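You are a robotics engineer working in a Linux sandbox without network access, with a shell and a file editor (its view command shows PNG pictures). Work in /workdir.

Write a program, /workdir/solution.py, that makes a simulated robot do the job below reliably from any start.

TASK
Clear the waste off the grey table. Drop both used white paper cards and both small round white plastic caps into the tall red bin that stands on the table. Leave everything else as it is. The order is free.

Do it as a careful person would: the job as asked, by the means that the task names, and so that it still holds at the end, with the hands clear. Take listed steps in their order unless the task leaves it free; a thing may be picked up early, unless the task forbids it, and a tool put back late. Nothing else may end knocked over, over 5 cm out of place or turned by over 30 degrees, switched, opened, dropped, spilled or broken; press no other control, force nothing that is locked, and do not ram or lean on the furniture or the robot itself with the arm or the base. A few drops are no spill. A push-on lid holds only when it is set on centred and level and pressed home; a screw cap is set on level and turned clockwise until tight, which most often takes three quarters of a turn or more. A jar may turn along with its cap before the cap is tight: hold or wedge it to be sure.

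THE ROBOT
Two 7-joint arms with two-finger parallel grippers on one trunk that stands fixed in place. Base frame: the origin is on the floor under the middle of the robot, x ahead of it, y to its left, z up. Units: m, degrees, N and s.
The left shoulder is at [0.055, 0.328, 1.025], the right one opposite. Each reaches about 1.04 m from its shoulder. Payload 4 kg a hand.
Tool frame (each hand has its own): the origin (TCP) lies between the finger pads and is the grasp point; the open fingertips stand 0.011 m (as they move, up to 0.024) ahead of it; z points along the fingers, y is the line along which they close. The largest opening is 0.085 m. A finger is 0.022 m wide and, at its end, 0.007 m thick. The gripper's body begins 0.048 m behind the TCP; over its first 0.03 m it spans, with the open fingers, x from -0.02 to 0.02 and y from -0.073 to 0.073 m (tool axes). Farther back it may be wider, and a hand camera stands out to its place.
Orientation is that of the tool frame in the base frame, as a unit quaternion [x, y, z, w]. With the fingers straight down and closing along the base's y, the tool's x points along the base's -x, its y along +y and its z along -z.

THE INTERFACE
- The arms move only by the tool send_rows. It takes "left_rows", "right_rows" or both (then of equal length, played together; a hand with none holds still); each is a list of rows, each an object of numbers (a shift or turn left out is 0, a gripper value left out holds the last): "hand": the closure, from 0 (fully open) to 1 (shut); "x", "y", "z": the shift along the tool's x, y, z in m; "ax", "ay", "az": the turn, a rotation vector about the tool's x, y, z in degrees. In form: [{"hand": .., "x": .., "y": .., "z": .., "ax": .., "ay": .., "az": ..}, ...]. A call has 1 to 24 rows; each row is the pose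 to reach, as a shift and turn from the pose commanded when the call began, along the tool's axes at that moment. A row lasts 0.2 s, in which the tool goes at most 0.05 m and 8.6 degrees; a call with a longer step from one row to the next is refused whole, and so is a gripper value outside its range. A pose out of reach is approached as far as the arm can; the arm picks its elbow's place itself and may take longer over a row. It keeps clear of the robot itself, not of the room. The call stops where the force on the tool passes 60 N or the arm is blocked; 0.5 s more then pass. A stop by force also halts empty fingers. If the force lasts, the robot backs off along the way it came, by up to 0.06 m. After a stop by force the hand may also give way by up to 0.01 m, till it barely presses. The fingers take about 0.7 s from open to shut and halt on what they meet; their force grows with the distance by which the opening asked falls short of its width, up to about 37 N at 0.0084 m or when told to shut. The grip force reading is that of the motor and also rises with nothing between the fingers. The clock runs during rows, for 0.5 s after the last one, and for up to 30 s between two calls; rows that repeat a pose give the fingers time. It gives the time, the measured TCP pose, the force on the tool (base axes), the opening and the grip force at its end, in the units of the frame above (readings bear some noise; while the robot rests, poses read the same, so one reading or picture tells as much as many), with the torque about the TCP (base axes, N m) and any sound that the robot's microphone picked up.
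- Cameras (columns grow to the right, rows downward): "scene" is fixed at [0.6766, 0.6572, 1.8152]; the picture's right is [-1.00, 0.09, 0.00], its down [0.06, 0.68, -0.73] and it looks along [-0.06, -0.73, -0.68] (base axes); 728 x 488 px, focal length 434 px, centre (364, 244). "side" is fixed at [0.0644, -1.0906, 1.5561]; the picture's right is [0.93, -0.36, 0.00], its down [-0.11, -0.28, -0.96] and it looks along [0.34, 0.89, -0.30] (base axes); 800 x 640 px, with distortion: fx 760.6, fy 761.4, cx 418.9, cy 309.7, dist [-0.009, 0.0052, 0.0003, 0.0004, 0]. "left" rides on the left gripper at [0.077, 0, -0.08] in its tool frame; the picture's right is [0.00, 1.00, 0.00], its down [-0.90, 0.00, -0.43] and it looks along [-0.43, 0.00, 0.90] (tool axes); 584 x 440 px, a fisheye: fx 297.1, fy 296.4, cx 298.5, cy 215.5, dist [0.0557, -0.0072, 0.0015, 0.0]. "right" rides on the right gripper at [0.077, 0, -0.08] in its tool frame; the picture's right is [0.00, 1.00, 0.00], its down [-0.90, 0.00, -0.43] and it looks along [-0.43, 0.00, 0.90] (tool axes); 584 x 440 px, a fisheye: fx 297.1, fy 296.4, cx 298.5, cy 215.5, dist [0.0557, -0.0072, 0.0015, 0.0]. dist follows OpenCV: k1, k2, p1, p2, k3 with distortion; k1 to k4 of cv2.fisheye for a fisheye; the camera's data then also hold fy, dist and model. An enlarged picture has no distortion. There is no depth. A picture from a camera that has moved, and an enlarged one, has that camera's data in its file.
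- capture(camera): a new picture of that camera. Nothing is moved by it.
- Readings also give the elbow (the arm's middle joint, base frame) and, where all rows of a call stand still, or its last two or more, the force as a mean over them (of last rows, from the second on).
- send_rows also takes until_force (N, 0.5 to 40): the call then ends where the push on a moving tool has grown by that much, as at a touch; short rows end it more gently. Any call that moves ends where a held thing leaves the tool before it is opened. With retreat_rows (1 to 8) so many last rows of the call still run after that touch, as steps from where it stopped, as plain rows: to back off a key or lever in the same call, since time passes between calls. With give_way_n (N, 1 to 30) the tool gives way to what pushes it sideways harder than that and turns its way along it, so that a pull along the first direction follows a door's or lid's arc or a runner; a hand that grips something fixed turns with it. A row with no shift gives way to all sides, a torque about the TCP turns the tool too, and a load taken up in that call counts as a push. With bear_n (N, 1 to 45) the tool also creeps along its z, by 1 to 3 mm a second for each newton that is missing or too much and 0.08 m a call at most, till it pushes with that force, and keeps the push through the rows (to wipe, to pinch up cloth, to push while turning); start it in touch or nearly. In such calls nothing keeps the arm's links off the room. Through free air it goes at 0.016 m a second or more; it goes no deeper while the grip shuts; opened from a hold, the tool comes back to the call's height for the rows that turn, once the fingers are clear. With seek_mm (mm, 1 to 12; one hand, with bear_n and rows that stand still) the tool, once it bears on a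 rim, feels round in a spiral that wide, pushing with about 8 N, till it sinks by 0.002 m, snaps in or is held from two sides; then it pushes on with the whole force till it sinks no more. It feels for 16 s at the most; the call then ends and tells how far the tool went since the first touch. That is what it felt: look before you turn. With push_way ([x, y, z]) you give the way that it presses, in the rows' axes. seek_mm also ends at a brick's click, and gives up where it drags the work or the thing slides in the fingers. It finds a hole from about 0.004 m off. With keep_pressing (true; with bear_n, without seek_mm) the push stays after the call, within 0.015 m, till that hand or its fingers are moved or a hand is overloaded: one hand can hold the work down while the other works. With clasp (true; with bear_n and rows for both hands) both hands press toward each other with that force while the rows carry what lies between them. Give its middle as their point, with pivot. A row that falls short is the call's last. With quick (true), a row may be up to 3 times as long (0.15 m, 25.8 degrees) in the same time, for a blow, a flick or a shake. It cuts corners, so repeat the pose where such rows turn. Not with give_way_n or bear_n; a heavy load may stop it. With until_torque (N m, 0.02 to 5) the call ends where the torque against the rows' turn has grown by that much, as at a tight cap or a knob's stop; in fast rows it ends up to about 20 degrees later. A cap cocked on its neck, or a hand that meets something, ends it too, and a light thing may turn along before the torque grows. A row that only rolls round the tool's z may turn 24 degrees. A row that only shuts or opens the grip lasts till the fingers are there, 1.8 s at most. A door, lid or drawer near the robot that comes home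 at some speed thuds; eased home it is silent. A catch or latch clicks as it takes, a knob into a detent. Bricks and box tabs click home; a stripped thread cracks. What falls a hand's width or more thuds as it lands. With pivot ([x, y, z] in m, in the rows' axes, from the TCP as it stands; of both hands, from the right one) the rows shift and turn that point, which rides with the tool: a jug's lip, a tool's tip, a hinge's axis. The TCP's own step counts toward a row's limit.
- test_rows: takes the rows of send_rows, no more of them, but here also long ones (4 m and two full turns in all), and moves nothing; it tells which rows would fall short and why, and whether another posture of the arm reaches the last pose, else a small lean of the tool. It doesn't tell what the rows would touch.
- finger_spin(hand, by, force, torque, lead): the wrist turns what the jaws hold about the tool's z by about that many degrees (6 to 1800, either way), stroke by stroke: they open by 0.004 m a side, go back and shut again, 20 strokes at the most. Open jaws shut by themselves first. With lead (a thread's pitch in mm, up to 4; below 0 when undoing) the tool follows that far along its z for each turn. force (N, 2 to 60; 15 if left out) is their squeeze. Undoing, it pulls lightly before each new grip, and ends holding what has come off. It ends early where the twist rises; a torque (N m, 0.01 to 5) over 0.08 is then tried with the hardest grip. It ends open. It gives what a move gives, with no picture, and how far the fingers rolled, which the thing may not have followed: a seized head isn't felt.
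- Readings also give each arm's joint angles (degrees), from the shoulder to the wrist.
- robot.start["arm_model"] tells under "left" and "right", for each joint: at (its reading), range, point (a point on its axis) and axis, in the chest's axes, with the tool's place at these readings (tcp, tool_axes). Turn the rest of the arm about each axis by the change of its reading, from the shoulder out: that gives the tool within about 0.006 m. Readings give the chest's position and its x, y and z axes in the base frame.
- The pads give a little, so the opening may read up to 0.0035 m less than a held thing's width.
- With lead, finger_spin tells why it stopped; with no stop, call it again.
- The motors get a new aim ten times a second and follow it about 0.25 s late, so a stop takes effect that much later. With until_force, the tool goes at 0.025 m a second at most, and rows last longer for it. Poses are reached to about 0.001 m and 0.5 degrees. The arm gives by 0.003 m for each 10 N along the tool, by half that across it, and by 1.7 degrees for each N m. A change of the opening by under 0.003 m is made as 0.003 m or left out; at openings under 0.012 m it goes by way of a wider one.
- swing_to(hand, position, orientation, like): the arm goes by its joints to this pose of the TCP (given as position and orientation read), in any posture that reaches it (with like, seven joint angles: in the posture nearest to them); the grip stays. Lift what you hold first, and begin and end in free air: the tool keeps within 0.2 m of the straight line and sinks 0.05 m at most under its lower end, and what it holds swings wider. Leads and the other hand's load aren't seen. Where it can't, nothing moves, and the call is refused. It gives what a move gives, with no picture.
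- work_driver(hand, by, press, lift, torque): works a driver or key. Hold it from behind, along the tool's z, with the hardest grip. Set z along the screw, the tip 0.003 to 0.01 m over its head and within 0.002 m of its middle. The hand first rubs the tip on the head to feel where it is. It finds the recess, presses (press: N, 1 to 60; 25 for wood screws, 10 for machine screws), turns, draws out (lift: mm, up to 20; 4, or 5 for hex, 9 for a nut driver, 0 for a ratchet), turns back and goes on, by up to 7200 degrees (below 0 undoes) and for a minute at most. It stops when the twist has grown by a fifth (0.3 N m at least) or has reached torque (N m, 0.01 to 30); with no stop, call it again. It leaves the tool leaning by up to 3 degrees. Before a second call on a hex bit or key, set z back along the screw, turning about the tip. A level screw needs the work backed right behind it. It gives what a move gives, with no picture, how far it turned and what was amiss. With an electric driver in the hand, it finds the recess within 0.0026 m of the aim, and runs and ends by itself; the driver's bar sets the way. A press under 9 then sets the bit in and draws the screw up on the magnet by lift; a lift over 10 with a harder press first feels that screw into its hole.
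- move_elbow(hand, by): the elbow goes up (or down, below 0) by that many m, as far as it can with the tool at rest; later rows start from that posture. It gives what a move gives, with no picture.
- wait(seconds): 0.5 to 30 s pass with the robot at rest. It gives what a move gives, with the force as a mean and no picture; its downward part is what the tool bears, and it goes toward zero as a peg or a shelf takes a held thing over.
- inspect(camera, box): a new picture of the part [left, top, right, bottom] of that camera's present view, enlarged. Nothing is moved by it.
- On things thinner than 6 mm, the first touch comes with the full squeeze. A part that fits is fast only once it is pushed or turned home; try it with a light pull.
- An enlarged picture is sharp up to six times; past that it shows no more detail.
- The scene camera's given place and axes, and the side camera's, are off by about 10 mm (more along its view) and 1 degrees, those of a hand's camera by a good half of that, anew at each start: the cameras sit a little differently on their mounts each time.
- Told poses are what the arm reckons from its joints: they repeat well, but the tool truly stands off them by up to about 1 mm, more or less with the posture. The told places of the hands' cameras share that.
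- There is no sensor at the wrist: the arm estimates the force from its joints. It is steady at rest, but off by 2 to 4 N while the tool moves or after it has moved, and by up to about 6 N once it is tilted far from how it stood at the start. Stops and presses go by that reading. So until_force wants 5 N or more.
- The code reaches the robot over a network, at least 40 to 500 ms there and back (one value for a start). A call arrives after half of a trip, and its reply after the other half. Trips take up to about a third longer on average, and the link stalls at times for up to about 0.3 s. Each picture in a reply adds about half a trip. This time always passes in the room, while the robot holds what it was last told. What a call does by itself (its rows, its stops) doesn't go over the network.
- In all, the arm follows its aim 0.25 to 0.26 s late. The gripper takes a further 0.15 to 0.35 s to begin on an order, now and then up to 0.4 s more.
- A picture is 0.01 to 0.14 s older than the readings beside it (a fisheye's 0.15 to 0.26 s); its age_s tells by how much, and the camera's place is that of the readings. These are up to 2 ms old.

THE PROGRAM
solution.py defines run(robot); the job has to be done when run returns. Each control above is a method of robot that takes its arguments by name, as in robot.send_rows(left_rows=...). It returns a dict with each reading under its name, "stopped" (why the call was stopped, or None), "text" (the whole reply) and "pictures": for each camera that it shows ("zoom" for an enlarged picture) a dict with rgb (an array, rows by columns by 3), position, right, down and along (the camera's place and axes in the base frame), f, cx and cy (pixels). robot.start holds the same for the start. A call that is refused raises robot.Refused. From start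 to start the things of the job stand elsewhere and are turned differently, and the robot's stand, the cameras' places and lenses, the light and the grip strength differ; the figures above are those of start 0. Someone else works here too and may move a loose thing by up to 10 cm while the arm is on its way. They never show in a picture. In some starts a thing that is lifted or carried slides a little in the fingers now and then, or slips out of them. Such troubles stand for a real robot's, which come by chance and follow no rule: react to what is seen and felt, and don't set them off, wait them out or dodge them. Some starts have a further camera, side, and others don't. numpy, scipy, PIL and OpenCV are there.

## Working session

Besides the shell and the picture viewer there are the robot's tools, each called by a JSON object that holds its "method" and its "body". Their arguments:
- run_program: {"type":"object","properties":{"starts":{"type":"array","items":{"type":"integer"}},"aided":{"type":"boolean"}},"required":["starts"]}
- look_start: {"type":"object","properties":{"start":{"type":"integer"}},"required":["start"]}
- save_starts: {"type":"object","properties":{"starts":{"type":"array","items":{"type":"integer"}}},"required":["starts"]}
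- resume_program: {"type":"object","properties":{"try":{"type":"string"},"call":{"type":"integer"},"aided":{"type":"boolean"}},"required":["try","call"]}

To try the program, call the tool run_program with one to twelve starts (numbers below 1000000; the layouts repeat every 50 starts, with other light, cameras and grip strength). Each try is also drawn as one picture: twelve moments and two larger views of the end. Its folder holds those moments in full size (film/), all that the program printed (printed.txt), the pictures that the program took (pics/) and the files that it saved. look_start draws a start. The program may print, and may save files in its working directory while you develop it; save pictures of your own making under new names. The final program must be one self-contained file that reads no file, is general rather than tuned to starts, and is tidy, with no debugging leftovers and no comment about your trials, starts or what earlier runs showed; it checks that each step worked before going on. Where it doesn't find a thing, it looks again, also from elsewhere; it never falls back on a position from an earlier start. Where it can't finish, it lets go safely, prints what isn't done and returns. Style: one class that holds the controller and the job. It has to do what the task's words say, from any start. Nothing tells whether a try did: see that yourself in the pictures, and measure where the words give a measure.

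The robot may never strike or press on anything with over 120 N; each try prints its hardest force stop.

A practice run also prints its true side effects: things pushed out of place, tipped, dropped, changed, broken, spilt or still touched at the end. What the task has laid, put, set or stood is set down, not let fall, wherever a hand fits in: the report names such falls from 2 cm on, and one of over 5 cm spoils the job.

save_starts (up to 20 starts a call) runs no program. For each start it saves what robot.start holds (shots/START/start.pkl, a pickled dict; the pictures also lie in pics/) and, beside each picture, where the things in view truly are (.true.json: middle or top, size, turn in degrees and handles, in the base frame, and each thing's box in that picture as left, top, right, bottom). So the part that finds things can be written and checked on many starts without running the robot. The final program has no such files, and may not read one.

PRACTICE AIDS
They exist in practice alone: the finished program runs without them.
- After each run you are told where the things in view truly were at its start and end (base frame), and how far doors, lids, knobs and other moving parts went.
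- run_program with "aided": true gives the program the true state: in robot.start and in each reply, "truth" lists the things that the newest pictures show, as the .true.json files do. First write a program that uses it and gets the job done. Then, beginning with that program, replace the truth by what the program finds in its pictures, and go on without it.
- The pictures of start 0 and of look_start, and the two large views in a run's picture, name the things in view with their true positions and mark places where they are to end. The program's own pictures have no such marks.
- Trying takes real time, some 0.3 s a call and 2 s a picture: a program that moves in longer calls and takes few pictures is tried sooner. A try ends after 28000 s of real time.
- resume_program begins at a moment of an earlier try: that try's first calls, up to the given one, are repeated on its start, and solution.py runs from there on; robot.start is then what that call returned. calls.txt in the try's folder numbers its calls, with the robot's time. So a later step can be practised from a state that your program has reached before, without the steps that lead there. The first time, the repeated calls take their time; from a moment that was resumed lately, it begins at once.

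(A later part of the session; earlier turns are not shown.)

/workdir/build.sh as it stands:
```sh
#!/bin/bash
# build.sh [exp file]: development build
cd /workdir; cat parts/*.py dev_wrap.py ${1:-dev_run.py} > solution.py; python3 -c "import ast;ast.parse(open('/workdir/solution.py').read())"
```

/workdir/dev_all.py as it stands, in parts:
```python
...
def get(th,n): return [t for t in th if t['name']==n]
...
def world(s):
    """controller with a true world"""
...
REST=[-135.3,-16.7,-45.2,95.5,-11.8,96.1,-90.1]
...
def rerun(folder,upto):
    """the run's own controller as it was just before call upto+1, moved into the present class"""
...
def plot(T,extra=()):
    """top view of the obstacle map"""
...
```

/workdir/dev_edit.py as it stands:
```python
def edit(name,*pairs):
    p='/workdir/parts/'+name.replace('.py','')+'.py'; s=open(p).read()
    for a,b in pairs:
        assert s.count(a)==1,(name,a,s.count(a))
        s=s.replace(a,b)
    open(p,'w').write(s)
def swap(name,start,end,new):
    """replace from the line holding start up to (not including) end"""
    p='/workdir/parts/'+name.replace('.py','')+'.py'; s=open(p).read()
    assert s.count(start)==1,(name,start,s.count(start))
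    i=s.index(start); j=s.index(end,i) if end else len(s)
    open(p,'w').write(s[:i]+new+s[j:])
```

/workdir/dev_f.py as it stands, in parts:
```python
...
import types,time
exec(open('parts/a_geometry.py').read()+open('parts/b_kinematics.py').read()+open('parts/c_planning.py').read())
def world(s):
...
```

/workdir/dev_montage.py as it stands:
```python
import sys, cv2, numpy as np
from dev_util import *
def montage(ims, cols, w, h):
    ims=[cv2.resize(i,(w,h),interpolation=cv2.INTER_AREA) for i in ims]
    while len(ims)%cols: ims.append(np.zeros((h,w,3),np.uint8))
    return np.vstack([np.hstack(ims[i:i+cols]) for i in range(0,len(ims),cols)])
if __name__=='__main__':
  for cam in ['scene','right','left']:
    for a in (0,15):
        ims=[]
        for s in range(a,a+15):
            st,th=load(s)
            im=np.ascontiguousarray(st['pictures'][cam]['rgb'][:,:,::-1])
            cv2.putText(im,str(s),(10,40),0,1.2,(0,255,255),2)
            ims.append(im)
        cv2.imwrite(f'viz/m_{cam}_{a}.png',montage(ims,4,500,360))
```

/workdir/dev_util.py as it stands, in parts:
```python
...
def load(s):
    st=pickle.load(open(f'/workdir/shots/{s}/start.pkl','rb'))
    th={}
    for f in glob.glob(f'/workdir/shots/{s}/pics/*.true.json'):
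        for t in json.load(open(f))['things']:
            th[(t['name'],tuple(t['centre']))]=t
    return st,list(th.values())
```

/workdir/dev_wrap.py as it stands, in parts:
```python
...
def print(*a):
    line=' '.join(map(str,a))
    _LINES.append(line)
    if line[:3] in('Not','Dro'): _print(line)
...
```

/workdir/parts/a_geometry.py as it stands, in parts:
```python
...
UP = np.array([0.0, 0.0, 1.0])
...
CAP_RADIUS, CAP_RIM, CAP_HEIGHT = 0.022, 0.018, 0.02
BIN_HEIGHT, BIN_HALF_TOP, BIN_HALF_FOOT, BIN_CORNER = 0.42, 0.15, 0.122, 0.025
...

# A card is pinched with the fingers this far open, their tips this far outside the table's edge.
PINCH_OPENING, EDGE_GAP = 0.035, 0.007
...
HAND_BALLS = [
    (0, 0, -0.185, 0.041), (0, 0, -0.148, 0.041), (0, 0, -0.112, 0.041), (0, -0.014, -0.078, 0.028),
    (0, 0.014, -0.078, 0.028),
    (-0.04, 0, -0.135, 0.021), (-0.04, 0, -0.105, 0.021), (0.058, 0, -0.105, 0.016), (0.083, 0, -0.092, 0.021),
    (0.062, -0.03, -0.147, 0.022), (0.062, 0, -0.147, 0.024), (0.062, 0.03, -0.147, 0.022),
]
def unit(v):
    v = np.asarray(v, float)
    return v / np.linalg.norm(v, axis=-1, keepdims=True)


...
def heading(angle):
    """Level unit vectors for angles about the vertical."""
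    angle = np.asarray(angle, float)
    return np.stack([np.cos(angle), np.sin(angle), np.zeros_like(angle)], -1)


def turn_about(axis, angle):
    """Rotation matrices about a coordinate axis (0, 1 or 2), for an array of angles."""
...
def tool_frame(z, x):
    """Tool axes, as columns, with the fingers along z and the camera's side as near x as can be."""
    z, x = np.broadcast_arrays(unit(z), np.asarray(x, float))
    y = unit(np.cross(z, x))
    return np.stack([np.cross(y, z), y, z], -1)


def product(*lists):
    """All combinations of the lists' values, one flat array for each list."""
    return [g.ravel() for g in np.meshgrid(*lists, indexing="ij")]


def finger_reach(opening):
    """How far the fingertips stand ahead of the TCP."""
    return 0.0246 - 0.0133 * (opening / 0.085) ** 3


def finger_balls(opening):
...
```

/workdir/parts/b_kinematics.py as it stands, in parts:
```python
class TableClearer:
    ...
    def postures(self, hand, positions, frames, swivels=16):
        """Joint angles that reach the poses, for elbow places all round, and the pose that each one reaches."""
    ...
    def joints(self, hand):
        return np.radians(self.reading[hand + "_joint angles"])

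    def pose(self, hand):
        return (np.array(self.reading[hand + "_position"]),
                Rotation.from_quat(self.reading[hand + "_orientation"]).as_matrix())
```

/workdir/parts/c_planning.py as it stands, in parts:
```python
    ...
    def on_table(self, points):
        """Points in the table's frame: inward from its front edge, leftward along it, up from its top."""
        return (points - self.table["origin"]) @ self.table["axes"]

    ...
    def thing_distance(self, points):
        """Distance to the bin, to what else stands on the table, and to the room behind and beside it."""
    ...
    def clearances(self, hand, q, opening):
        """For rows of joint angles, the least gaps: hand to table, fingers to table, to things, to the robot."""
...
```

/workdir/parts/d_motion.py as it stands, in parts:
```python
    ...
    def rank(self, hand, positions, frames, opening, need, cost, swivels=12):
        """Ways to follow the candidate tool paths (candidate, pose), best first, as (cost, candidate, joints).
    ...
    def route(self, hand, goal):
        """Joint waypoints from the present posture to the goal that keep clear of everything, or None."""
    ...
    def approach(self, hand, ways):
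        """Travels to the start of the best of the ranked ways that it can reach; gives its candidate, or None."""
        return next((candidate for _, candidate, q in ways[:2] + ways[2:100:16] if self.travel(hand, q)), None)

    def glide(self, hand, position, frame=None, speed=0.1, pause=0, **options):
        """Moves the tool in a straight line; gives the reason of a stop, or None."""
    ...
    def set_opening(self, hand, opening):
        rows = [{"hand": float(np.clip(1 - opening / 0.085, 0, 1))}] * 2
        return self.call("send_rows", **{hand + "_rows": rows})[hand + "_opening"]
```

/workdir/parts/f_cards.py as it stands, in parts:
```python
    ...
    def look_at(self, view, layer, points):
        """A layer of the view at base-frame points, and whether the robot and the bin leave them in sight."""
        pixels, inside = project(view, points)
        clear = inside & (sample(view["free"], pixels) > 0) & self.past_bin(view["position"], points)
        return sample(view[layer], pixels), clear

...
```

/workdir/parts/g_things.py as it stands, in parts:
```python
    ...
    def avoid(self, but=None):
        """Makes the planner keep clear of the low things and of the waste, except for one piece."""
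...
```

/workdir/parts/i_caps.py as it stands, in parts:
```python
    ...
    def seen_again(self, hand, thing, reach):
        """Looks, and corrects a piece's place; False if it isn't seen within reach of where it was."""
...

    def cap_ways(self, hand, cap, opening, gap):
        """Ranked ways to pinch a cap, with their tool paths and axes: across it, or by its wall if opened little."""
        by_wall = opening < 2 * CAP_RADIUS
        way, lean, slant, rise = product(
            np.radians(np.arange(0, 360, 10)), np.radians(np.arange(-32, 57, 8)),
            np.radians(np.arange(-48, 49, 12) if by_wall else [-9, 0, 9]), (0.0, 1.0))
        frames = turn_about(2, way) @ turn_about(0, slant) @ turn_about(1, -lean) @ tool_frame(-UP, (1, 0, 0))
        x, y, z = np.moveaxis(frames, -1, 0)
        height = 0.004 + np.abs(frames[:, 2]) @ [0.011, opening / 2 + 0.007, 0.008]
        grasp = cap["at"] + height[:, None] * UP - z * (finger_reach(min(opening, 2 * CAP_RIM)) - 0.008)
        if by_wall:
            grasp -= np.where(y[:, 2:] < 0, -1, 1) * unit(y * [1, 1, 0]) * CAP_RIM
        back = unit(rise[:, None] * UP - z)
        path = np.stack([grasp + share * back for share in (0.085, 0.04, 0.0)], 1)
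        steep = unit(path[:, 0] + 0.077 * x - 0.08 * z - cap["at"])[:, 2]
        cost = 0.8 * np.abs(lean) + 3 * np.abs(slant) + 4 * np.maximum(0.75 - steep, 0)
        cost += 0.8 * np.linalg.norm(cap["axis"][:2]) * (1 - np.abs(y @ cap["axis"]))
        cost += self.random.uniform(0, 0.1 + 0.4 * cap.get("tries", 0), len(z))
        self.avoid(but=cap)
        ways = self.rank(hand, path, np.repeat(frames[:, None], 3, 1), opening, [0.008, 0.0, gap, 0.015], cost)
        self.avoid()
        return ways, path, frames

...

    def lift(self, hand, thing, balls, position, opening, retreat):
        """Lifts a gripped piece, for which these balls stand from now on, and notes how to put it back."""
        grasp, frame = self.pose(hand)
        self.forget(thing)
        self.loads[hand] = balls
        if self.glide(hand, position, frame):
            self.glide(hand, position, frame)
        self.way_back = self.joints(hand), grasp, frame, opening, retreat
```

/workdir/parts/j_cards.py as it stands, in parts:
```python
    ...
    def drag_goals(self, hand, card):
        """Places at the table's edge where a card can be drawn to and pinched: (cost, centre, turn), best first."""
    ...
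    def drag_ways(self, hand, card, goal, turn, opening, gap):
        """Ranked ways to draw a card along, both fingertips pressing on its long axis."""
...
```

View /workdir/viz/a.png

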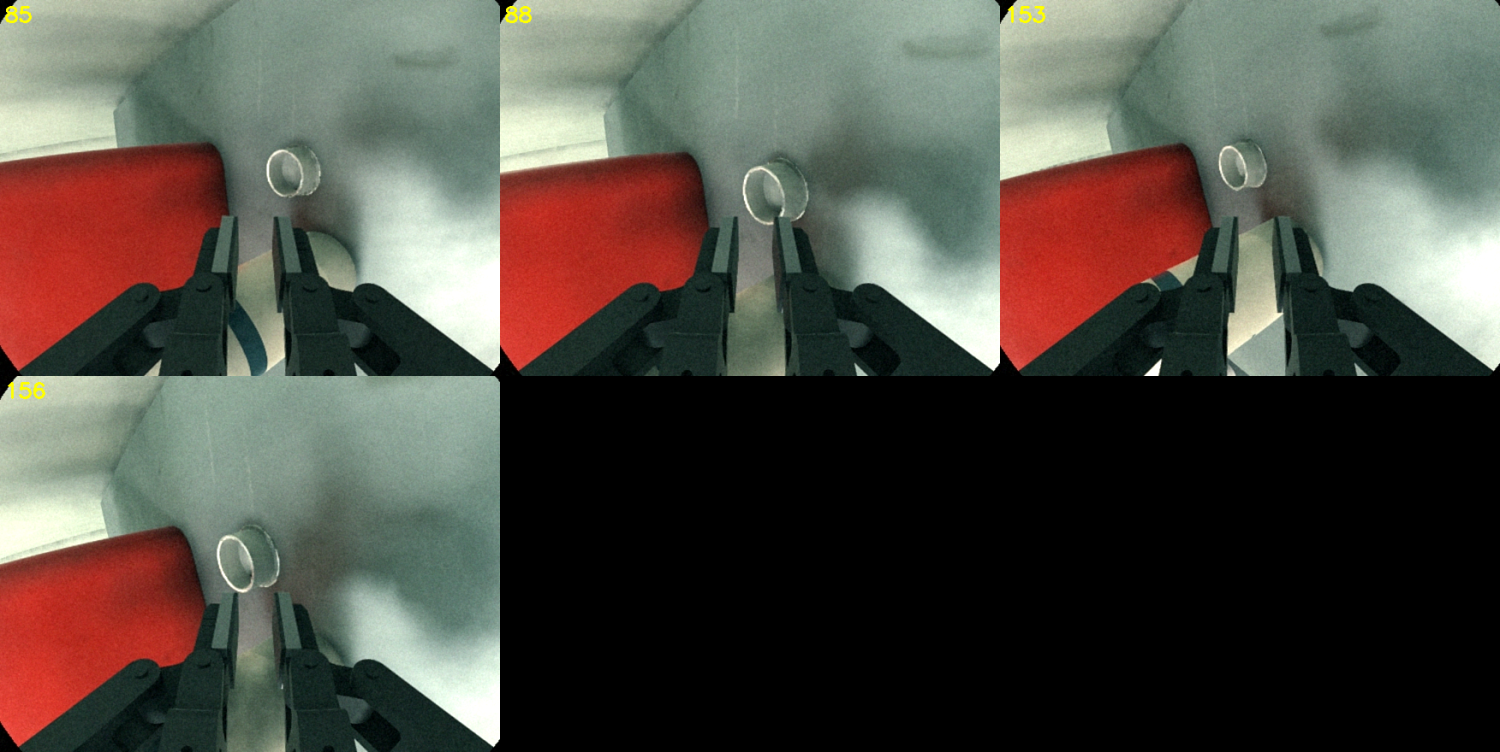

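```bash
cd /workdir && cat dev_f2.py; cat dev_k2.py; nproc
```

```text
from dev_all import *
import dev_all
st,calls=pickle.load(open('runs/006_start1/calls.pkl','rb')); dev_all.REST[:]=calls[-2][2]['left_joint angles']; print(dev_all.REST)
for s in (1,6,8,11,12,21,25,27):
    T,th=world(s); out=[]
    for t in T.things:
        if t['kind']!='cap': continue
        r=[]
        for op,gap in((0.066,0.015),(0.056,0.008),(0.016,0.01),(0.016,0.004)):
            w,p,f=T.cap_ways('right',t,op,gap); r.append(len(w))
            if len(w)>20: break
        if len(r)>1: out.append((T.on_table(t['at'])[:2].round(3).tolist(),r,(f[w[0][1]][:,2]@T.table['axes']).round(2).tolist() if w else None))
    if out: print(s,out)
from dev_all import *
import dev_all,sys,os
st,calls=pickle.load(open('runs/006_start1/calls.pkl','rb')); dev_all.REST[:]=calls[-2][2]['left_joint angles']
H='right'
def put(T,q,op): T.reading['right_joint angles']=np.degrees(q).tolist(); T.reading['right_opening']=op
def carry(T,tag):
    t=time.time(); w,p,f=T.drop_ways(H)
    if not w: print('   ',tag,'NO DROP'); return
    path,c=T.carry_route(H,w,1.0)
    if path is None: tag+=' TIGHT'; path,c=T.carry_route(H,w,0.6)
    if path is None:
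        tag+=' NO ROUTE'
        for _,c,g in w[:3]+w[3:100:12]:
            path=T.route(H,g)
            if path: break
        else: print('   ',tag,'AT ALL'); return
    P=np.array([T.joints(H)]+path); L=T.on_table(T.load_place(H,P))
    print('   ',tag,len(w),'%.1fs'%(time.time()-t),'len %.1f'%np.linalg.norm(np.diff(P,axis=0)*JOINT_WEIGHTS,axis=1).sum(),'u',L[:,0].round(2),'z',L[:,2].round(2),'off %.2f'%np.linalg.norm((T.load_place(H,P[-1])-T.bin['foot'])[0,:2]),'risk %.1f'%T.fall_risk(T.load_place(H,P[1:])).mean())
for s in map(int,sys.argv[1:]):
    T,th=world(s); print(s,T.on_table(T.bin['foot']).round(2)); q0=T.joints(H)
    for thing in sorted(T.things,key=lambda t:(t['kind'],T.on_table(t['at'])[0])):
        put(T,q0,0.085); T.loads[H]=[]
        if thing['kind']=='cap' and 'nocap' in os.environ: T.forget(thing)
        elif thing['kind']=='cap':
            for op,gap in((0.066,0.015),(0.056,0.008),(0.016,0.01),(0.016,0.004)):
                w,p,f=T.cap_ways(H,thing,op,gap)
                if w: break
            if not w: print('   cap no way'); continue
            put(T,w[0][2],0.0367); T.forget(thing); T.loads[H]=[(0,0,0.016,0.028)]; T.avoid(); carry(T,'cap')
        else:
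            T.avoid(but=thing); g=T.drag_goals(H,thing)
            if not g: print('   card no goal'); continue
            thing.update(at=g[0][1],yaw=thing['yaw']+g[0][2]); w,p,f,a=T.pinch_ways(H,thing['at'],thing['yaw']); c=w[0][1]
            grasp,frame=p[c][2],f[c]; q=w[0][2]
            for k in (1,2,3): q=T.converge(H,q,p[c][k],frame,4)[0][0]
            put(T,q,0.0024); T.forget(thing)
            x,y=product((-0.042,0,0.042),(-0.019,0.019)); T.loads[H]=[(*c,0.029) for c in (thing['at']+np.column_stack([x,y,0*x])@turn_about(2,thing['yaw']).T-grasp)@frame]
            T.avoid(); carry(T,'card a=%.0f'%(a[c]*1e6))
2
```

```bash
cd /workdir && cat > dev_f3.py <<'E'
# which slants/leans of an across grip reach caps on a grid round the tight spots?
from dev_all import *
import dev_all,sys
st,calls=pickle.load(open('runs/006_start1/calls.pkl','rb')); dev_all.REST[:]=calls[-2][2]['left_joint angles']
def ways(T,hand,cap,opening,gap,slants,leans=np.arange(-32,57,8)):
    way, lean, slant, rise = product(np.radians(np.arange(0, 360, 10)), np.radians(leans),np.radians(slants), (0.0, 1.0))
    frames = turn_about(2, way) @ turn_about(0, slant) @ turn_about(1, -lean) @ tool_frame(-UP, (1, 0, 0))
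    x, y, z = np.moveaxis(frames, -1, 0)
    height = 0.004 + np.abs(frames[:, 2]) @ [0.011, opening / 2 + 0.007, 0.008]
    grasp = cap["at"] + height[:, None] * UP - z * (finger_reach(min(opening, 2 * CAP_RIM)) - 0.008)
    back = unit(rise[:, None] * UP - z)
    path = np.stack([grasp + share * back for share in (0.085, 0.04, 0.0)], 1)
    cost = 0.8 * np.abs(lean) + 3 * np.abs(slant)
    T.avoid(but=cap)
    w = T.rank(hand, path, np.repeat(frames[:, None], 3, 1), opening, [0.008, 0.0, gap, 0.015], cost)
    return [(round(np.degrees(slant[c])),round(np.degrees(lean[c])),round(height[c],3)) for _,c,_ in w]
T,th=world(1); cap=[t for t in T.things if t['kind']=='cap' and t['at'][0]>0.8][0]
print(T.on_table(cap['at']),T.on_table(T.bin['foot']),[T.on_table(c[0]) for c in T.tall_things], T.on_table(T.arms['right']['points'][1]))
for sl in (9,15,20,25,30,36):
    for op,gap in((0.056,0.008),(0.05,0.005)):
        w=ways(T,'right',cap,op,gap,[-sl,sl],np.arange(-64,73,8)); print(sl,op,len(w),sorted(set(w))[:8])
plot(T)
E
python dev_f3.py
```

```text
[ 0.404 -0.23   0.   ] [0.311 0.007 0.   ] [array([ 0.32, -0.25,  0.  ]), array([ 0.1387, -0.3841,  0.    ])] [-0.3898 -0.3356  0.1849]
9 0.056 0 []
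9 0.05 0 []
15 0.056 0 []
15 0.05 0 []
20 0.056 0 []
20 0.05 0 []
25 0.056 0 []
25 0.05 0 []
30 0.056 0 []
30 0.05 0 []
36 0.056 0 []
36 0.05 0 []
```

View /workdir/viz/a.png

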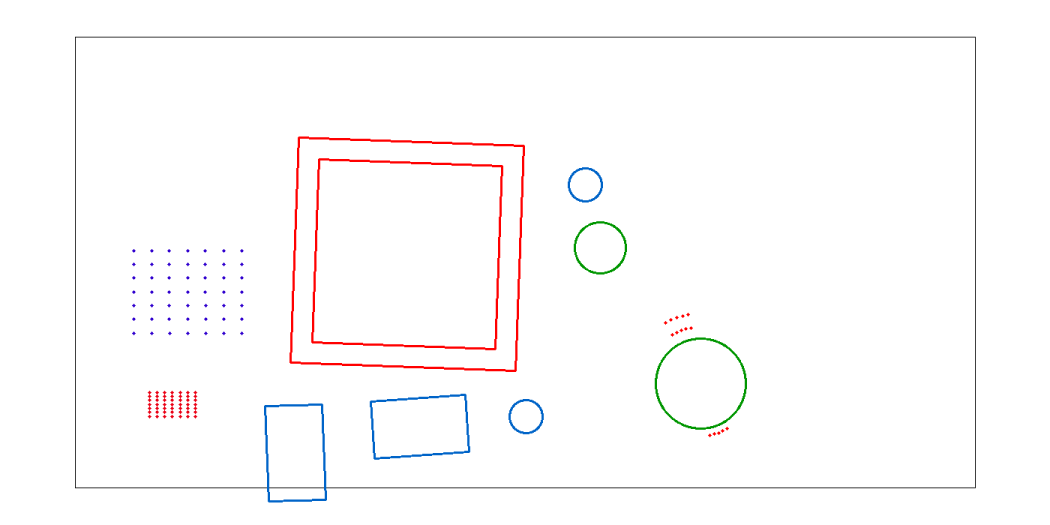

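```bash
cd /workdir && cat > /tmp/e.py <<'E'
import sys; sys.path.insert(0,'/workdir')
from dev_edit import *
swap('i_caps','    def cap_ways(','    def lift(','''    def cap_ways(self, hand, cap, opening, gap, shift=None):
        """Ranked ways, with paths and axes, to put the fingers round a cap, or into its hollow and on by a shift."""
        way, lean, slant, rise = product(
            np.radians(np.arange(0, 360, 10)), np.radians(np.arange(-32, 57, 8)),
            np.radians([-9, 0, 9] if shift is None else np.arange(-48, 49, 12)), (0.0, 1.0))
        frames = turn_about(2, way) @ turn_about(0, slant) @ turn_about(1, -lean) @ tool_frame(-UP, (1, 0, 0))
        x, y, z = np.moveaxis(frames, -1, 0)
        tips = cap["at"] + UP * (0.011 * np.abs(x[:, 2:]) + (opening / 2 + 0.007) * np.abs(y[:, 2:]))
        tips += UP * (0.004 if shift is None else 0.009) + 0.009 * z * [1, 1, 0]
        there, back = tips - z * finger_reach(min(opening, 2 * CAP_RIM)), unit(rise[:, None] * UP - z)
        path = [there + 0.085 * back, there + 0.04 * back, there]
        path = np.stack(path if shift is None else path + [there + shift, there + shift + 0.06 * back], 1)
        steep = unit(path[:, 0] + 0.077 * x - 0.08 * z - cap["at"])[:, 2]
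        cost = 0.8 * np.abs(lean) + 3 * np.abs(slant) + 4 * np.maximum(0.75 - steep, 0) + 10 * np.maximum(0.55 + z[:, 2], 0)
        cost += 0.8 * np.linalg.norm(cap["axis"][:2]) * (1 - np.abs(y @ cap["axis"]))
        cost += self.random.uniform(0, 0.1 + 0.4 * cap.get("tries", 0), len(z))
        ways = self.rank(hand, path, np.repeat(frames[:, None], path.shape[1], 1), opening, [0.008, 0, gap, 0.015], cost)
        return ways, path, frames

    def cap_plans(self, hand, cap):
        """Plans for a cap, the best first: grips across it, then shifts out of a tight spot to an open one."""
        for opening, gap in CAP_GRIPS:
            yield opening, gap, *self.cap_ways(hand, cap, opening, gap)
        way, length = product(np.radians(np.arange(0, 360, 30)), (0.05, 0.09))
        shifts = heading(way) * length[:, None]
        places = cap["at"] + np.linspace(0.25, 1, 4)[:, None, None] * shifts
        room = np.minimum(self.thing_distance(places + 0.01 * UP), self.on_table(places)[..., 0] - 0.02)
        worth = np.minimum(room[-1], 0.1) - 0.3 * np.linalg.norm(places[-1] - self.arms[hand]["points"][1], axis=1)
        free = np.flatnonzero((room > CAP_RADIUS + 0.008).all(0) & (cap["axis"][2] > 0.5))
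        for shift in shifts[free[np.argsort(-worth[free])][:6]]:
            if self.cap_ways(hand, dict(cap, at=cap["at"] + shift), *CAP_GRIPS[0])[0]:
                for gap in (0.01, 0.004):
                    yield 0.0, gap, *self.cap_ways(hand, cap, 0.0, gap, shift)

    def cap_there(self, hand, cap, reach):
        """Looks at a cap again; True if it is seen within reach of its place, or the fingers hide much of it."""
        rim = cap["at"] + CAP_HEIGHT * UP + CAP_RADIUS * heading(np.arange(12) * np.pi / 6)
        return self.seen_again(hand, cap, reach) or self.look_at(self.views[-1], "white", rim)[1].mean() < 0.8

    def reach_cap(self, hand, cap, gap, ways, path, frames):
        """Brings the fingers down to a cap, looking on the way; gives the path as corrected, or None."""
        chosen, planned = self.approach(hand, ways), cap["at"]
        if chosen is None or not self.cap_there(hand, cap, 0.02) or np.linalg.norm(cap["at"] - planned) > gap:
            return None
        path, frame = path[chosen] - planned, frames[chosen]
        if not self.glide(hand, cap["at"] + path[1], frame) and self.cap_there(hand, cap, 0.008):
            self.glide(hand, cap["at"] + path[2], frame, speed=0.025, until_force=8)
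            if np.linalg.norm(self.pose(hand)[0] - cap["at"] - path[2]) < 0.004:
                return cap["at"] + path
        self.glide(hand, planned + path[0], frame)
        return None

    def take_cap(self, hand, cap):
        """Picks a cap up, if need be from a better spot; False if that failed, None if this hand has no way to it."""
        for _ in range(2):
            self.avoid(but=cap)
            plan = next((plan for plan in self.cap_plans(hand, cap) if plan[2]), None)
            self.avoid()
            if plan is None:
                return None
            opening = plan[0]
            self.set_opening(hand, opening)
            path = self.reach_cap(hand, cap, *plan[1:])
            if path is None:
                return False
            if opening:
                if self.set_opening(hand, 0.0) > 0.012:
                    self.lift(hand, cap, [(0, 0, 0.016, 0.028)], path[0], opening, path[:1])
                    return True
                self.set_opening(hand, opening)
                self.glide(hand, path[0])
                return False
            self.glide(hand, path[3], speed=0.025, until_force=10)
            cap["at"] = cap["at"] + (self.pose(hand)[0] - path[2]) * [1, 1, 0]
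            self.glide(hand, self.pose(hand)[0] + path[4] - path[3])
            if not self.seen_again(hand, cap, 0.03):
                break
        return False

''')
edit('a_geometry',('''# A card is pinched with''','''# Grips across a cap, a roomy and a tight one: the opening, and the gap kept to other things.
CAP_GRIPS = ((0.066, 0.015), (0.056, 0.008))
# A card is pinched with'''))
E
python /tmp/e.py && cat > dev_f4.py <<'E'
from dev_all import *
import dev_all,sys
st,calls=pickle.load(open('runs/006_start1/calls.pkl','rb')); dev_all.REST[:]=calls[-2][2]['left_joint angles']
for s in map(int,sys.argv[1:]):
    T,th=world(s)
    for cap in [t for t in T.things if t['kind']=='cap']:
        t=time.time(); T.avoid(but=cap); p=next((p for p in T.cap_plans('right',cap) if p[2]),None)
        if p is None: print(s,T.on_table(cap['at']),'NONE'); continue
        op,gap,w,path,fr=p; c=w[0][1]
        if op<0.06: print(s,T.on_table(cap['at'])[:2],op,gap,len(w),'z',(fr[c][:,2]@T.table['axes']).round(2),'y',(fr[c][:,1]@T.table['axes']).round(2),'shift',((path[c][-1]-path[c][2])@T.table['axes']).round(3),'%.1fs'%(time.time()-t))
E
python dev_f4.py $(seq 0 29)
```

```text
1 [ 0.404 -0.23   0.   ] NONE
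11 [ 0.402  -0.2574] 0.056 0.008 94 z [-0.06  0.2  -0.98] y [-0.42 -0.9  -0.16] shift [0. 0. 0.] 0.1s
```

```bash
cd /workdir && cat > dev_t.py <<'E'
from dev_all import *
import dev_all,sys
st,calls=pickle.load(open('runs/006_start1/calls.pkl','rb')); dev_all.REST[:]=calls[-2][2]['left_joint angles']
T,th=world(1); cap=[t for t in T.things if t['kind']=='cap' and t['at'][0]>0.8][0]; T.avoid(but=cap); A=T.table['axes']
for l in (0.05,0.09,0.12):
  for a in range(0,360,30):
    sh=A@heading(np.radians(a))*l
    places = cap["at"] + np.linspace(0.25, 1, 4)[:, None] * sh
    room=T.thing_distance(places+0.01*UP)
    if room.min()<0.03: continue
    print(l,a,room[-1].round(3),[len(T.cap_ways('right',dict(cap,at=cap['at']+sh),*g)[0]) for g in CAP_GRIPS],[len(T.cap_ways('right',cap,0.0,g,sh)[0]) for g in (0.01,0.004)])
E
python dev_t.py
```

```text
0.05 0 0.101 [0, 16] [0, 0]
0.05 30 0.094 [0, 0] [0, 0]
0.05 60 0.071 [0, 0] [0, 0]
0.05 90 0.061 [0, 0] [0, 0]
0.05 120 0.053 [0, 0] [0, 0]
0.05 270 0.055 [0, 0] [0, 0]
0.05 300 0.077 [0, 137] [0, 0]
0.05 330 0.093 [0, 70] [0, 0]
0.09 0 0.106 [85, 280] [0, 0]
0.09 30 0.094 [0, 65] [0, 0]
0.09 60 0.048 [0, 0] [0, 0]
0.09 120 0.035 [0, 0] [0, 0]
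0.09 270 0.075 [1239, 2406] [0, 0]
0.09 300 0.107 [1348, 2111] [0, 0]
0.09 330 0.118 [682, 1030] [0, 0]
0.12 0 0.076 [154, 335] [0, 0]
0.12 30 0.092 [0, 30] [0, 0]
0.12 60 0.042 [0, 0] [0, 0]
0.12 270 0.097 [4336, 5657] [0, 0]
0.12 300 0.133 [2479, 3016] [0, 0]
0.12 330 0.092 [848, 1039] [0, 0]
```

```bash
cd /workdir && cat > dev_t.py <<'E'
from dev_all import *
import dev_all,sys
st,calls=pickle.load(open('runs/006_start1/calls.pkl','rb')); dev_all.REST[:]=calls[-2][2]['left_joint angles']
T,th=world(1); cap=[t for t in T.things if t['kind']=='cap' and t['at'][0]>0.8][0]; T.avoid(but=cap); A=T.table['axes']
way,tilt,roll=product(np.radians(np.arange(0,360,5)),np.radians(np.arange(0,76,5)),np.radians(np.arange(0,360,15)))
z=heading(way)*np.sin(tilt)[:,None]-UP*np.cos(tilt)[:,None]
frames=tool_frame(z,heading(way))@turn_about(2,roll); x,y,z=np.moveaxis(frames,-1,0)
for h0,d in((0.009,0.009),(0.012,0.0)):
    tips=cap['at']+UP*(h0+0.011*np.abs(x[:,2:])+0.007*np.abs(y[:,2:]))+d*z*[1,1,0]
    P=tips-z*finger_reach(0)
    B=np.array(HAND_BALLS+finger_balls(0.0)); G=T.thing_distance(P[:,None]+B[:,:3]@np.swapaxes(frames,-1,-2))-B[:,3]; g=G.min(1)
    ok=np.flatnonzero(g>0.002); q,i=T.postures('right',P[ok],frames[ok],12); i=ok[i]
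    c=T.clearances('right',q,0.0); good=(c>=[0.008,0,0.002,0.015]).all(1); q,i,c=q[good],i[good],c[good]
    print(h0,d,len(ok),len(i))
    for t in np.unique(tilt[i]):
        k=np.flatnonzero(tilt[i]==t); k=k[c[k,2].argmax()]
        print('  tilt %.0f gap %.3f z'%(np.degrees(t),c[k,2]),(z[i[k]]@A).round(2),'x',(x[i[k]]@A).round(2),'ball',G[i[k]].argmin(),'elbow %.2f'%q[k,3])
E
python dev_t.py
```

```text
0.009 0.009 7830 160
  tilt 50 gap 0.006 z [ 0.26  0.72 -0.64] x [ 0.96 -0.17  0.2 ] ball 6 elbow 0.37
  tilt 55 gap 0.007 z [ 0.28  0.77 -0.57] x [ 0.96 -0.19  0.21] ball 19 elbow 0.42
  tilt 60 gap 0.008 z [ 0.3   0.81 -0.5 ] x [ 0.95 -0.21  0.22] ball 19 elbow 0.45
0.012 0.0 7788 588
  tilt 50 gap 0.007 z [ 0.26  0.72 -0.64] x [ 0.96 -0.17  0.2 ] ball 19 elbow 0.38
  tilt 55 gap 0.012 z [ 0.28  0.77 -0.57] x [ 0.94 -0.34  0.  ] ball 6 elbow 0.44
  tilt 60 gap 0.017 z [ 0.3   0.81 -0.5 ] x [ 0.94 -0.34  0.  ] ball 6 elbow 0.46
  tilt 65 gap 0.012 z [ 0.31  0.85 -0.42] x [ 0.74 -0.49 -0.45] ball 26 elbow 0.48
```

```bash
cd /workdir && cat > /tmp/e.py <<'E'
import sys; sys.path.insert(0,'/workdir')
from dev_edit import *
edit('i_caps',('np.arange(-48, 49, 12)','[-60, -54, -45, -30, -15, 0, 15, 30, 45, 54, 60]'),
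('''        tips += UP * (0.004 if shift is None else 0.009) + 0.009 * z * [1, 1, 0]
''','''        tips += 0.004 * UP + 0.009 * z * [1, 1, 0] if shift is None else 0.011 * UP + 0.002 * z * [1, 1, 0]
'''))
E
python /tmp/e.py; python dev_f4.py 1 11; ./build.sh
```

```text
1 [ 0.404 -0.23 ] 0.0 0.004 36 z [ 0.42  0.77 -0.48] y [-0.09 -0.49 -0.87] shift [-0.015 -0.117  0.052] 1.4s
11 [ 0.402  -0.2574] 0.056 0.008 94 z [-0.06  0.2  -0.98] y [-0.42 -0.9  -0.16] shift [0. 0. 0.] 0.1s
```

```bash
cd /workdir && grep -n -B6 -A3 "bin_load.*False" runs/010_start10/trace.txt | cut -c1-170; sed -n '101,108p' runs/010_start1/trace.txt | cut -c1-170
```

```text
113-  [109 swing_to] t=216 p=[0.37, 0.27, 0.902] F=[3.8, -4.1, 1.9] op=0.0348  
114-  [110 send_rows] t=218 p=[0.371, 0.27, 0.842] F=[1.5, -5.0, 2.9] op=0.0348  
115-  [111 send_rows] t=220 p=[0.418, 0.288, 0.842] F=[1.7, -1.6, 2.6] op=0.0348  
116-  [112 send_rows] t=222 p=[0.418, 0.288, 0.842] F=[1.1, -1.1, 1.6] op=0.0024  
117-  [113 send_rows] t=224 p=[0.417, 0.288, 0.912] F=[1.4, -4.6, 0.6] op=0.0024  
118-take_card call=113 t=224 cpu=7.2 [[0.47, 0.264]] -> True 
119:bin_load call=113 t=224 cpu=0.0  -> False 
120-  [114 swing_to] t=225 p=[0.416, 0.288, 0.912] F=[1.3, -4.6, 0.6] op=0.0024  
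121-  [115 send_rows] t=229 p=[0.418, 0.288, 0.842] F=[0.3, -3.0, 5.0] op=0.0024  
122-  [116 send_rows] t=230 p=[0.418, 0.288, 0.842] F=[0.4, -2.9, 5.0] op=0.0348  
bin [-0.     0.001 -0.   ] -0.0 1.0 74
  [98 send_rows] t=193 p=[0.772, -0.396, 1.125] F=[2.0, 1.7, -0.3] op=0.0000  
drag_card call=98 t=193 cpu=16.4 [[0.496, 0.156]] -> False 
take_card call=98 t=193 cpu=16.5 [[0.496, 0.156]] -> False 
  [99 send_rows] t=208 p=[0.772, -0.396, 1.125] F=[2.0, 1.7, -0.3] op=0.0000  
  [100 swing_to] t=213 p=[0.571, -0.115, 1.488] F=[3.1, 3.0, -1.2] op=0.0000  
  [101 swing_to] t=214 p=[0.484, 0.15, 1.176] F=[2.7, 3.3, 0.0] op=0.0000  
  [102 wait] t=215 p=[0.486, 0.149, 1.177] F=[2.2, 4.2, 0.7] op=0.0000  
```

```bash
cd /workdir && cat > dev_t.py <<'E'
from dev_all import *
T=rerun('runs/010_start10',113); H='right'
print(T.loads[H][:2],T.on_table(T.bin['foot']),np.linalg.norm((T.bin['foot']-T.arms[H]['points'][1])[:2]), np.mean(T.loads[H],0))
toward=T.bin['foot']-T.arms[H]['points'][1]; toward=np.arctan2(toward[1],toward[0])
way,pitch,roll,short,rise=product(toward+np.radians([-40,-20,0,20,40]),np.radians([0,8,15,27,40]),np.radians([-35,0,35,145,180,215]),(0,0.035,0.06,0.08),(0,0.035,0.07))
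z=heading(way)*np.cos(pitch)[:,None]-UP*np.sin(pitch)[:,None]; frames=tool_frame(z,UP)@turn_about(2,roll)
load=T.bin['foot']+UP*(BIN_HEIGHT+rise[:,None])-short[:,None]*heading(toward); low=load-frames@np.mean(T.loads[H],0)[:3]
path=np.stack([low+(np.ptp(T.loads[H],0)[:3].max()/2+0.075-rise[:,None])*UP,low],1)
import collections
for p in np.unique(pitch):
  for s in np.unique(short):
    k=np.flatnonzero((pitch==p)&(short==s))
    w=T.rank(H,path[k],np.repeat(frames[k,None],2,1),0.06,[0.04,0.04,0.022,0.025],0*k)
    if w: print(round(np.degrees(p)),s,collections.Counter(float(rise[k[c]]) for _,c,_ in w))
pickle.dump({k:v for k,v in T.__dict__.items()},open('/tmp/T10.pkl','wb'))
E
time python dev_t.py
```

```text
bin [-0.    -0.002  0.   ] -0.01 1.0 143
bin [ 0.    -0.001 -0.   ] -0.01 1.0 149
bin [-0.    -0.002  0.   ] -0.0 1.0 148
bin [-0.  0.  0.] -0.01 0.99 150
bin [-0.    -0.001  0.   ] -0.0 1.0 139
bin [ 0.001 -0.002  0.   ] -0.01 0.98 124
bin [-0.    -0.001  0.   ] -0.0 1.0 121
bin [-0. -0.  0.] -0.0 1.0 125
bin [-0.    -0.002  0.   ] 0.0 0.99 148
bin [-0.    -0.002  0.   ] -0.0 1.0 149
bin [-0. -0.  0.] -0.01 1.0 148
bin [ 0.    -0.001  0.   ] -0.0 1.0 139
bin [-0. -0.  0.] -0.0 1.0 122
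bin [ 0.    -0.001  0.   ] -0.01 1.0 119
bin [-0. -0.  0.] -0.0 0.99 124
in place 20 [-0.04  0.24  0.28  0.52  0.64  0.66  0.71]
[(np.float64(0.0985905789140583), np.float64(0.0010000000000000009), np.float64(0.029135582850855612), 0.029), (np.float64(0.08727541590843782), np.float64(0.0010000000000000009), np.float64(-0.007140677791005445), 0.029)] [0.4215 0.     0.    ] 0.8783347141991019 [0.0528 0.001  0.0235 0.029 ]
0 0.0 Counter({0.07: 294})
0 0.035 Counter({0.07: 281})
0 0.06 Counter({0.07: 355})
0 0.08 Counter({0.07: 186})
8 0.0 Counter({0.07: 153})
8 0.035 Counter({0.07: 283})
8 0.06 Counter({0.07: 294})
8 0.08 Counter({0.07: 178})
15 0.035 Counter({0.07: 82})
15 0.06 Counter({0.07: 157})
15 0.08 Counter({0.07: 153})
27 0.0 Counter({0.07: 28})
27 0.035 Counter({0.07: 116})
27 0.06 Counter({0.07: 90})
real	0m25.567s
user	0m25.859s
sys	0m0.897s
```

```bash
cd /workdir && cat > dev_t.py <<'E'
from dev_all import *
import io,contextlib
with contextlib.redirect_stdout(io.StringIO()): T=rerun('runs/010_start1',97)
H='right'; T.reading['right_opening']=0.0
pickle.dump({k:v for k,v in T.__dict__.items()},open('/tmp/T1.pkl','wb'))
card=[t for t in T.things if t['kind']=='card' and t['at'][1]>0.1 and t['belief']>1][0]
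print(np.degrees(T.joints(H)).round(0),T.clearances(H,T.joints(H),0.0))
T.avoid(but=card); g=T.drag_goals(H,card)
for cost,goal,turn in g:
    w,p,f=T.drag_ways(H,card,goal,turn,0.075,0.012); print(cost,T.on_table(goal),turn,len(w))
    if w: W=w
T.avoid()
for c,i,q in W[:2]+W[2:100:16]:
    t=time.time(); r=T.route(H,q); print(round(c,2),np.degrees(q).round(0),T.clearances(H,q,0.0),r and len(r),'%.1f'%(time.time()-t))
E
time python dev_t.py
```

```text
[ -1.  48.  46.  29. -53.  92.  81.] [[0.2858 0.2605 0.1342 0.139 ]]
0.22690274017317708 [0.0206 0.1572 0.0015] 0.0 1282
0.24875559090001093 [0.0206 0.1872 0.0015] 0.0 1243
0.5247517801965444 [0.0206 0.1272 0.0015] 0.0 1214
0.5 [ 58.  58.  36.  41. -30.  87.  57.] [[0.0824 0.0524 0.0481 0.139 ]] None 1.3
0.5 [ 53.  56.  19.  41. -15.  85.  51.] [[0.0824 0.0524 0.0459 0.139 ]] None 1.4
0.51 [ 62.  61.  53.  42. -44.  91.  61.] [[0.0824 0.0524 0.05   0.139 ]] None 1.4
0.62 [  37.   60.  -35.   40. -150.  -87.   33.] [[0.0824 0.0524 0.0414 0.139 ]] None 1.4
0.78 [-145.  -59.  144.   41.   30.   86. -146.] [[0.0824 0.0524 0.0411 0.139 ]] None 1.5
0.83 [-149.  -62.  128.   42.   44.   89. -151.] [[0.0824 0.0524 0.0401 0.139 ]] None 1.4
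0.87 [-121.  -61. -128.   39.  136.  -92.   62.] [[0.0824 0.0524 0.0509 0.139 ]] 2 1.0
0.91 [  67.   64.   68.   46.  -57.   94. -114.] [[0.0824 0.0524 0.0642 0.139 ]] None 1.3
0.98 [  65.   56.   56.   57.  125.  -81. -107.] [[0.0838 0.0535 0.0531 0.1389]] 3 0.4
real	0m40.683s
user	0m40.882s
sys	0m1.296s
```

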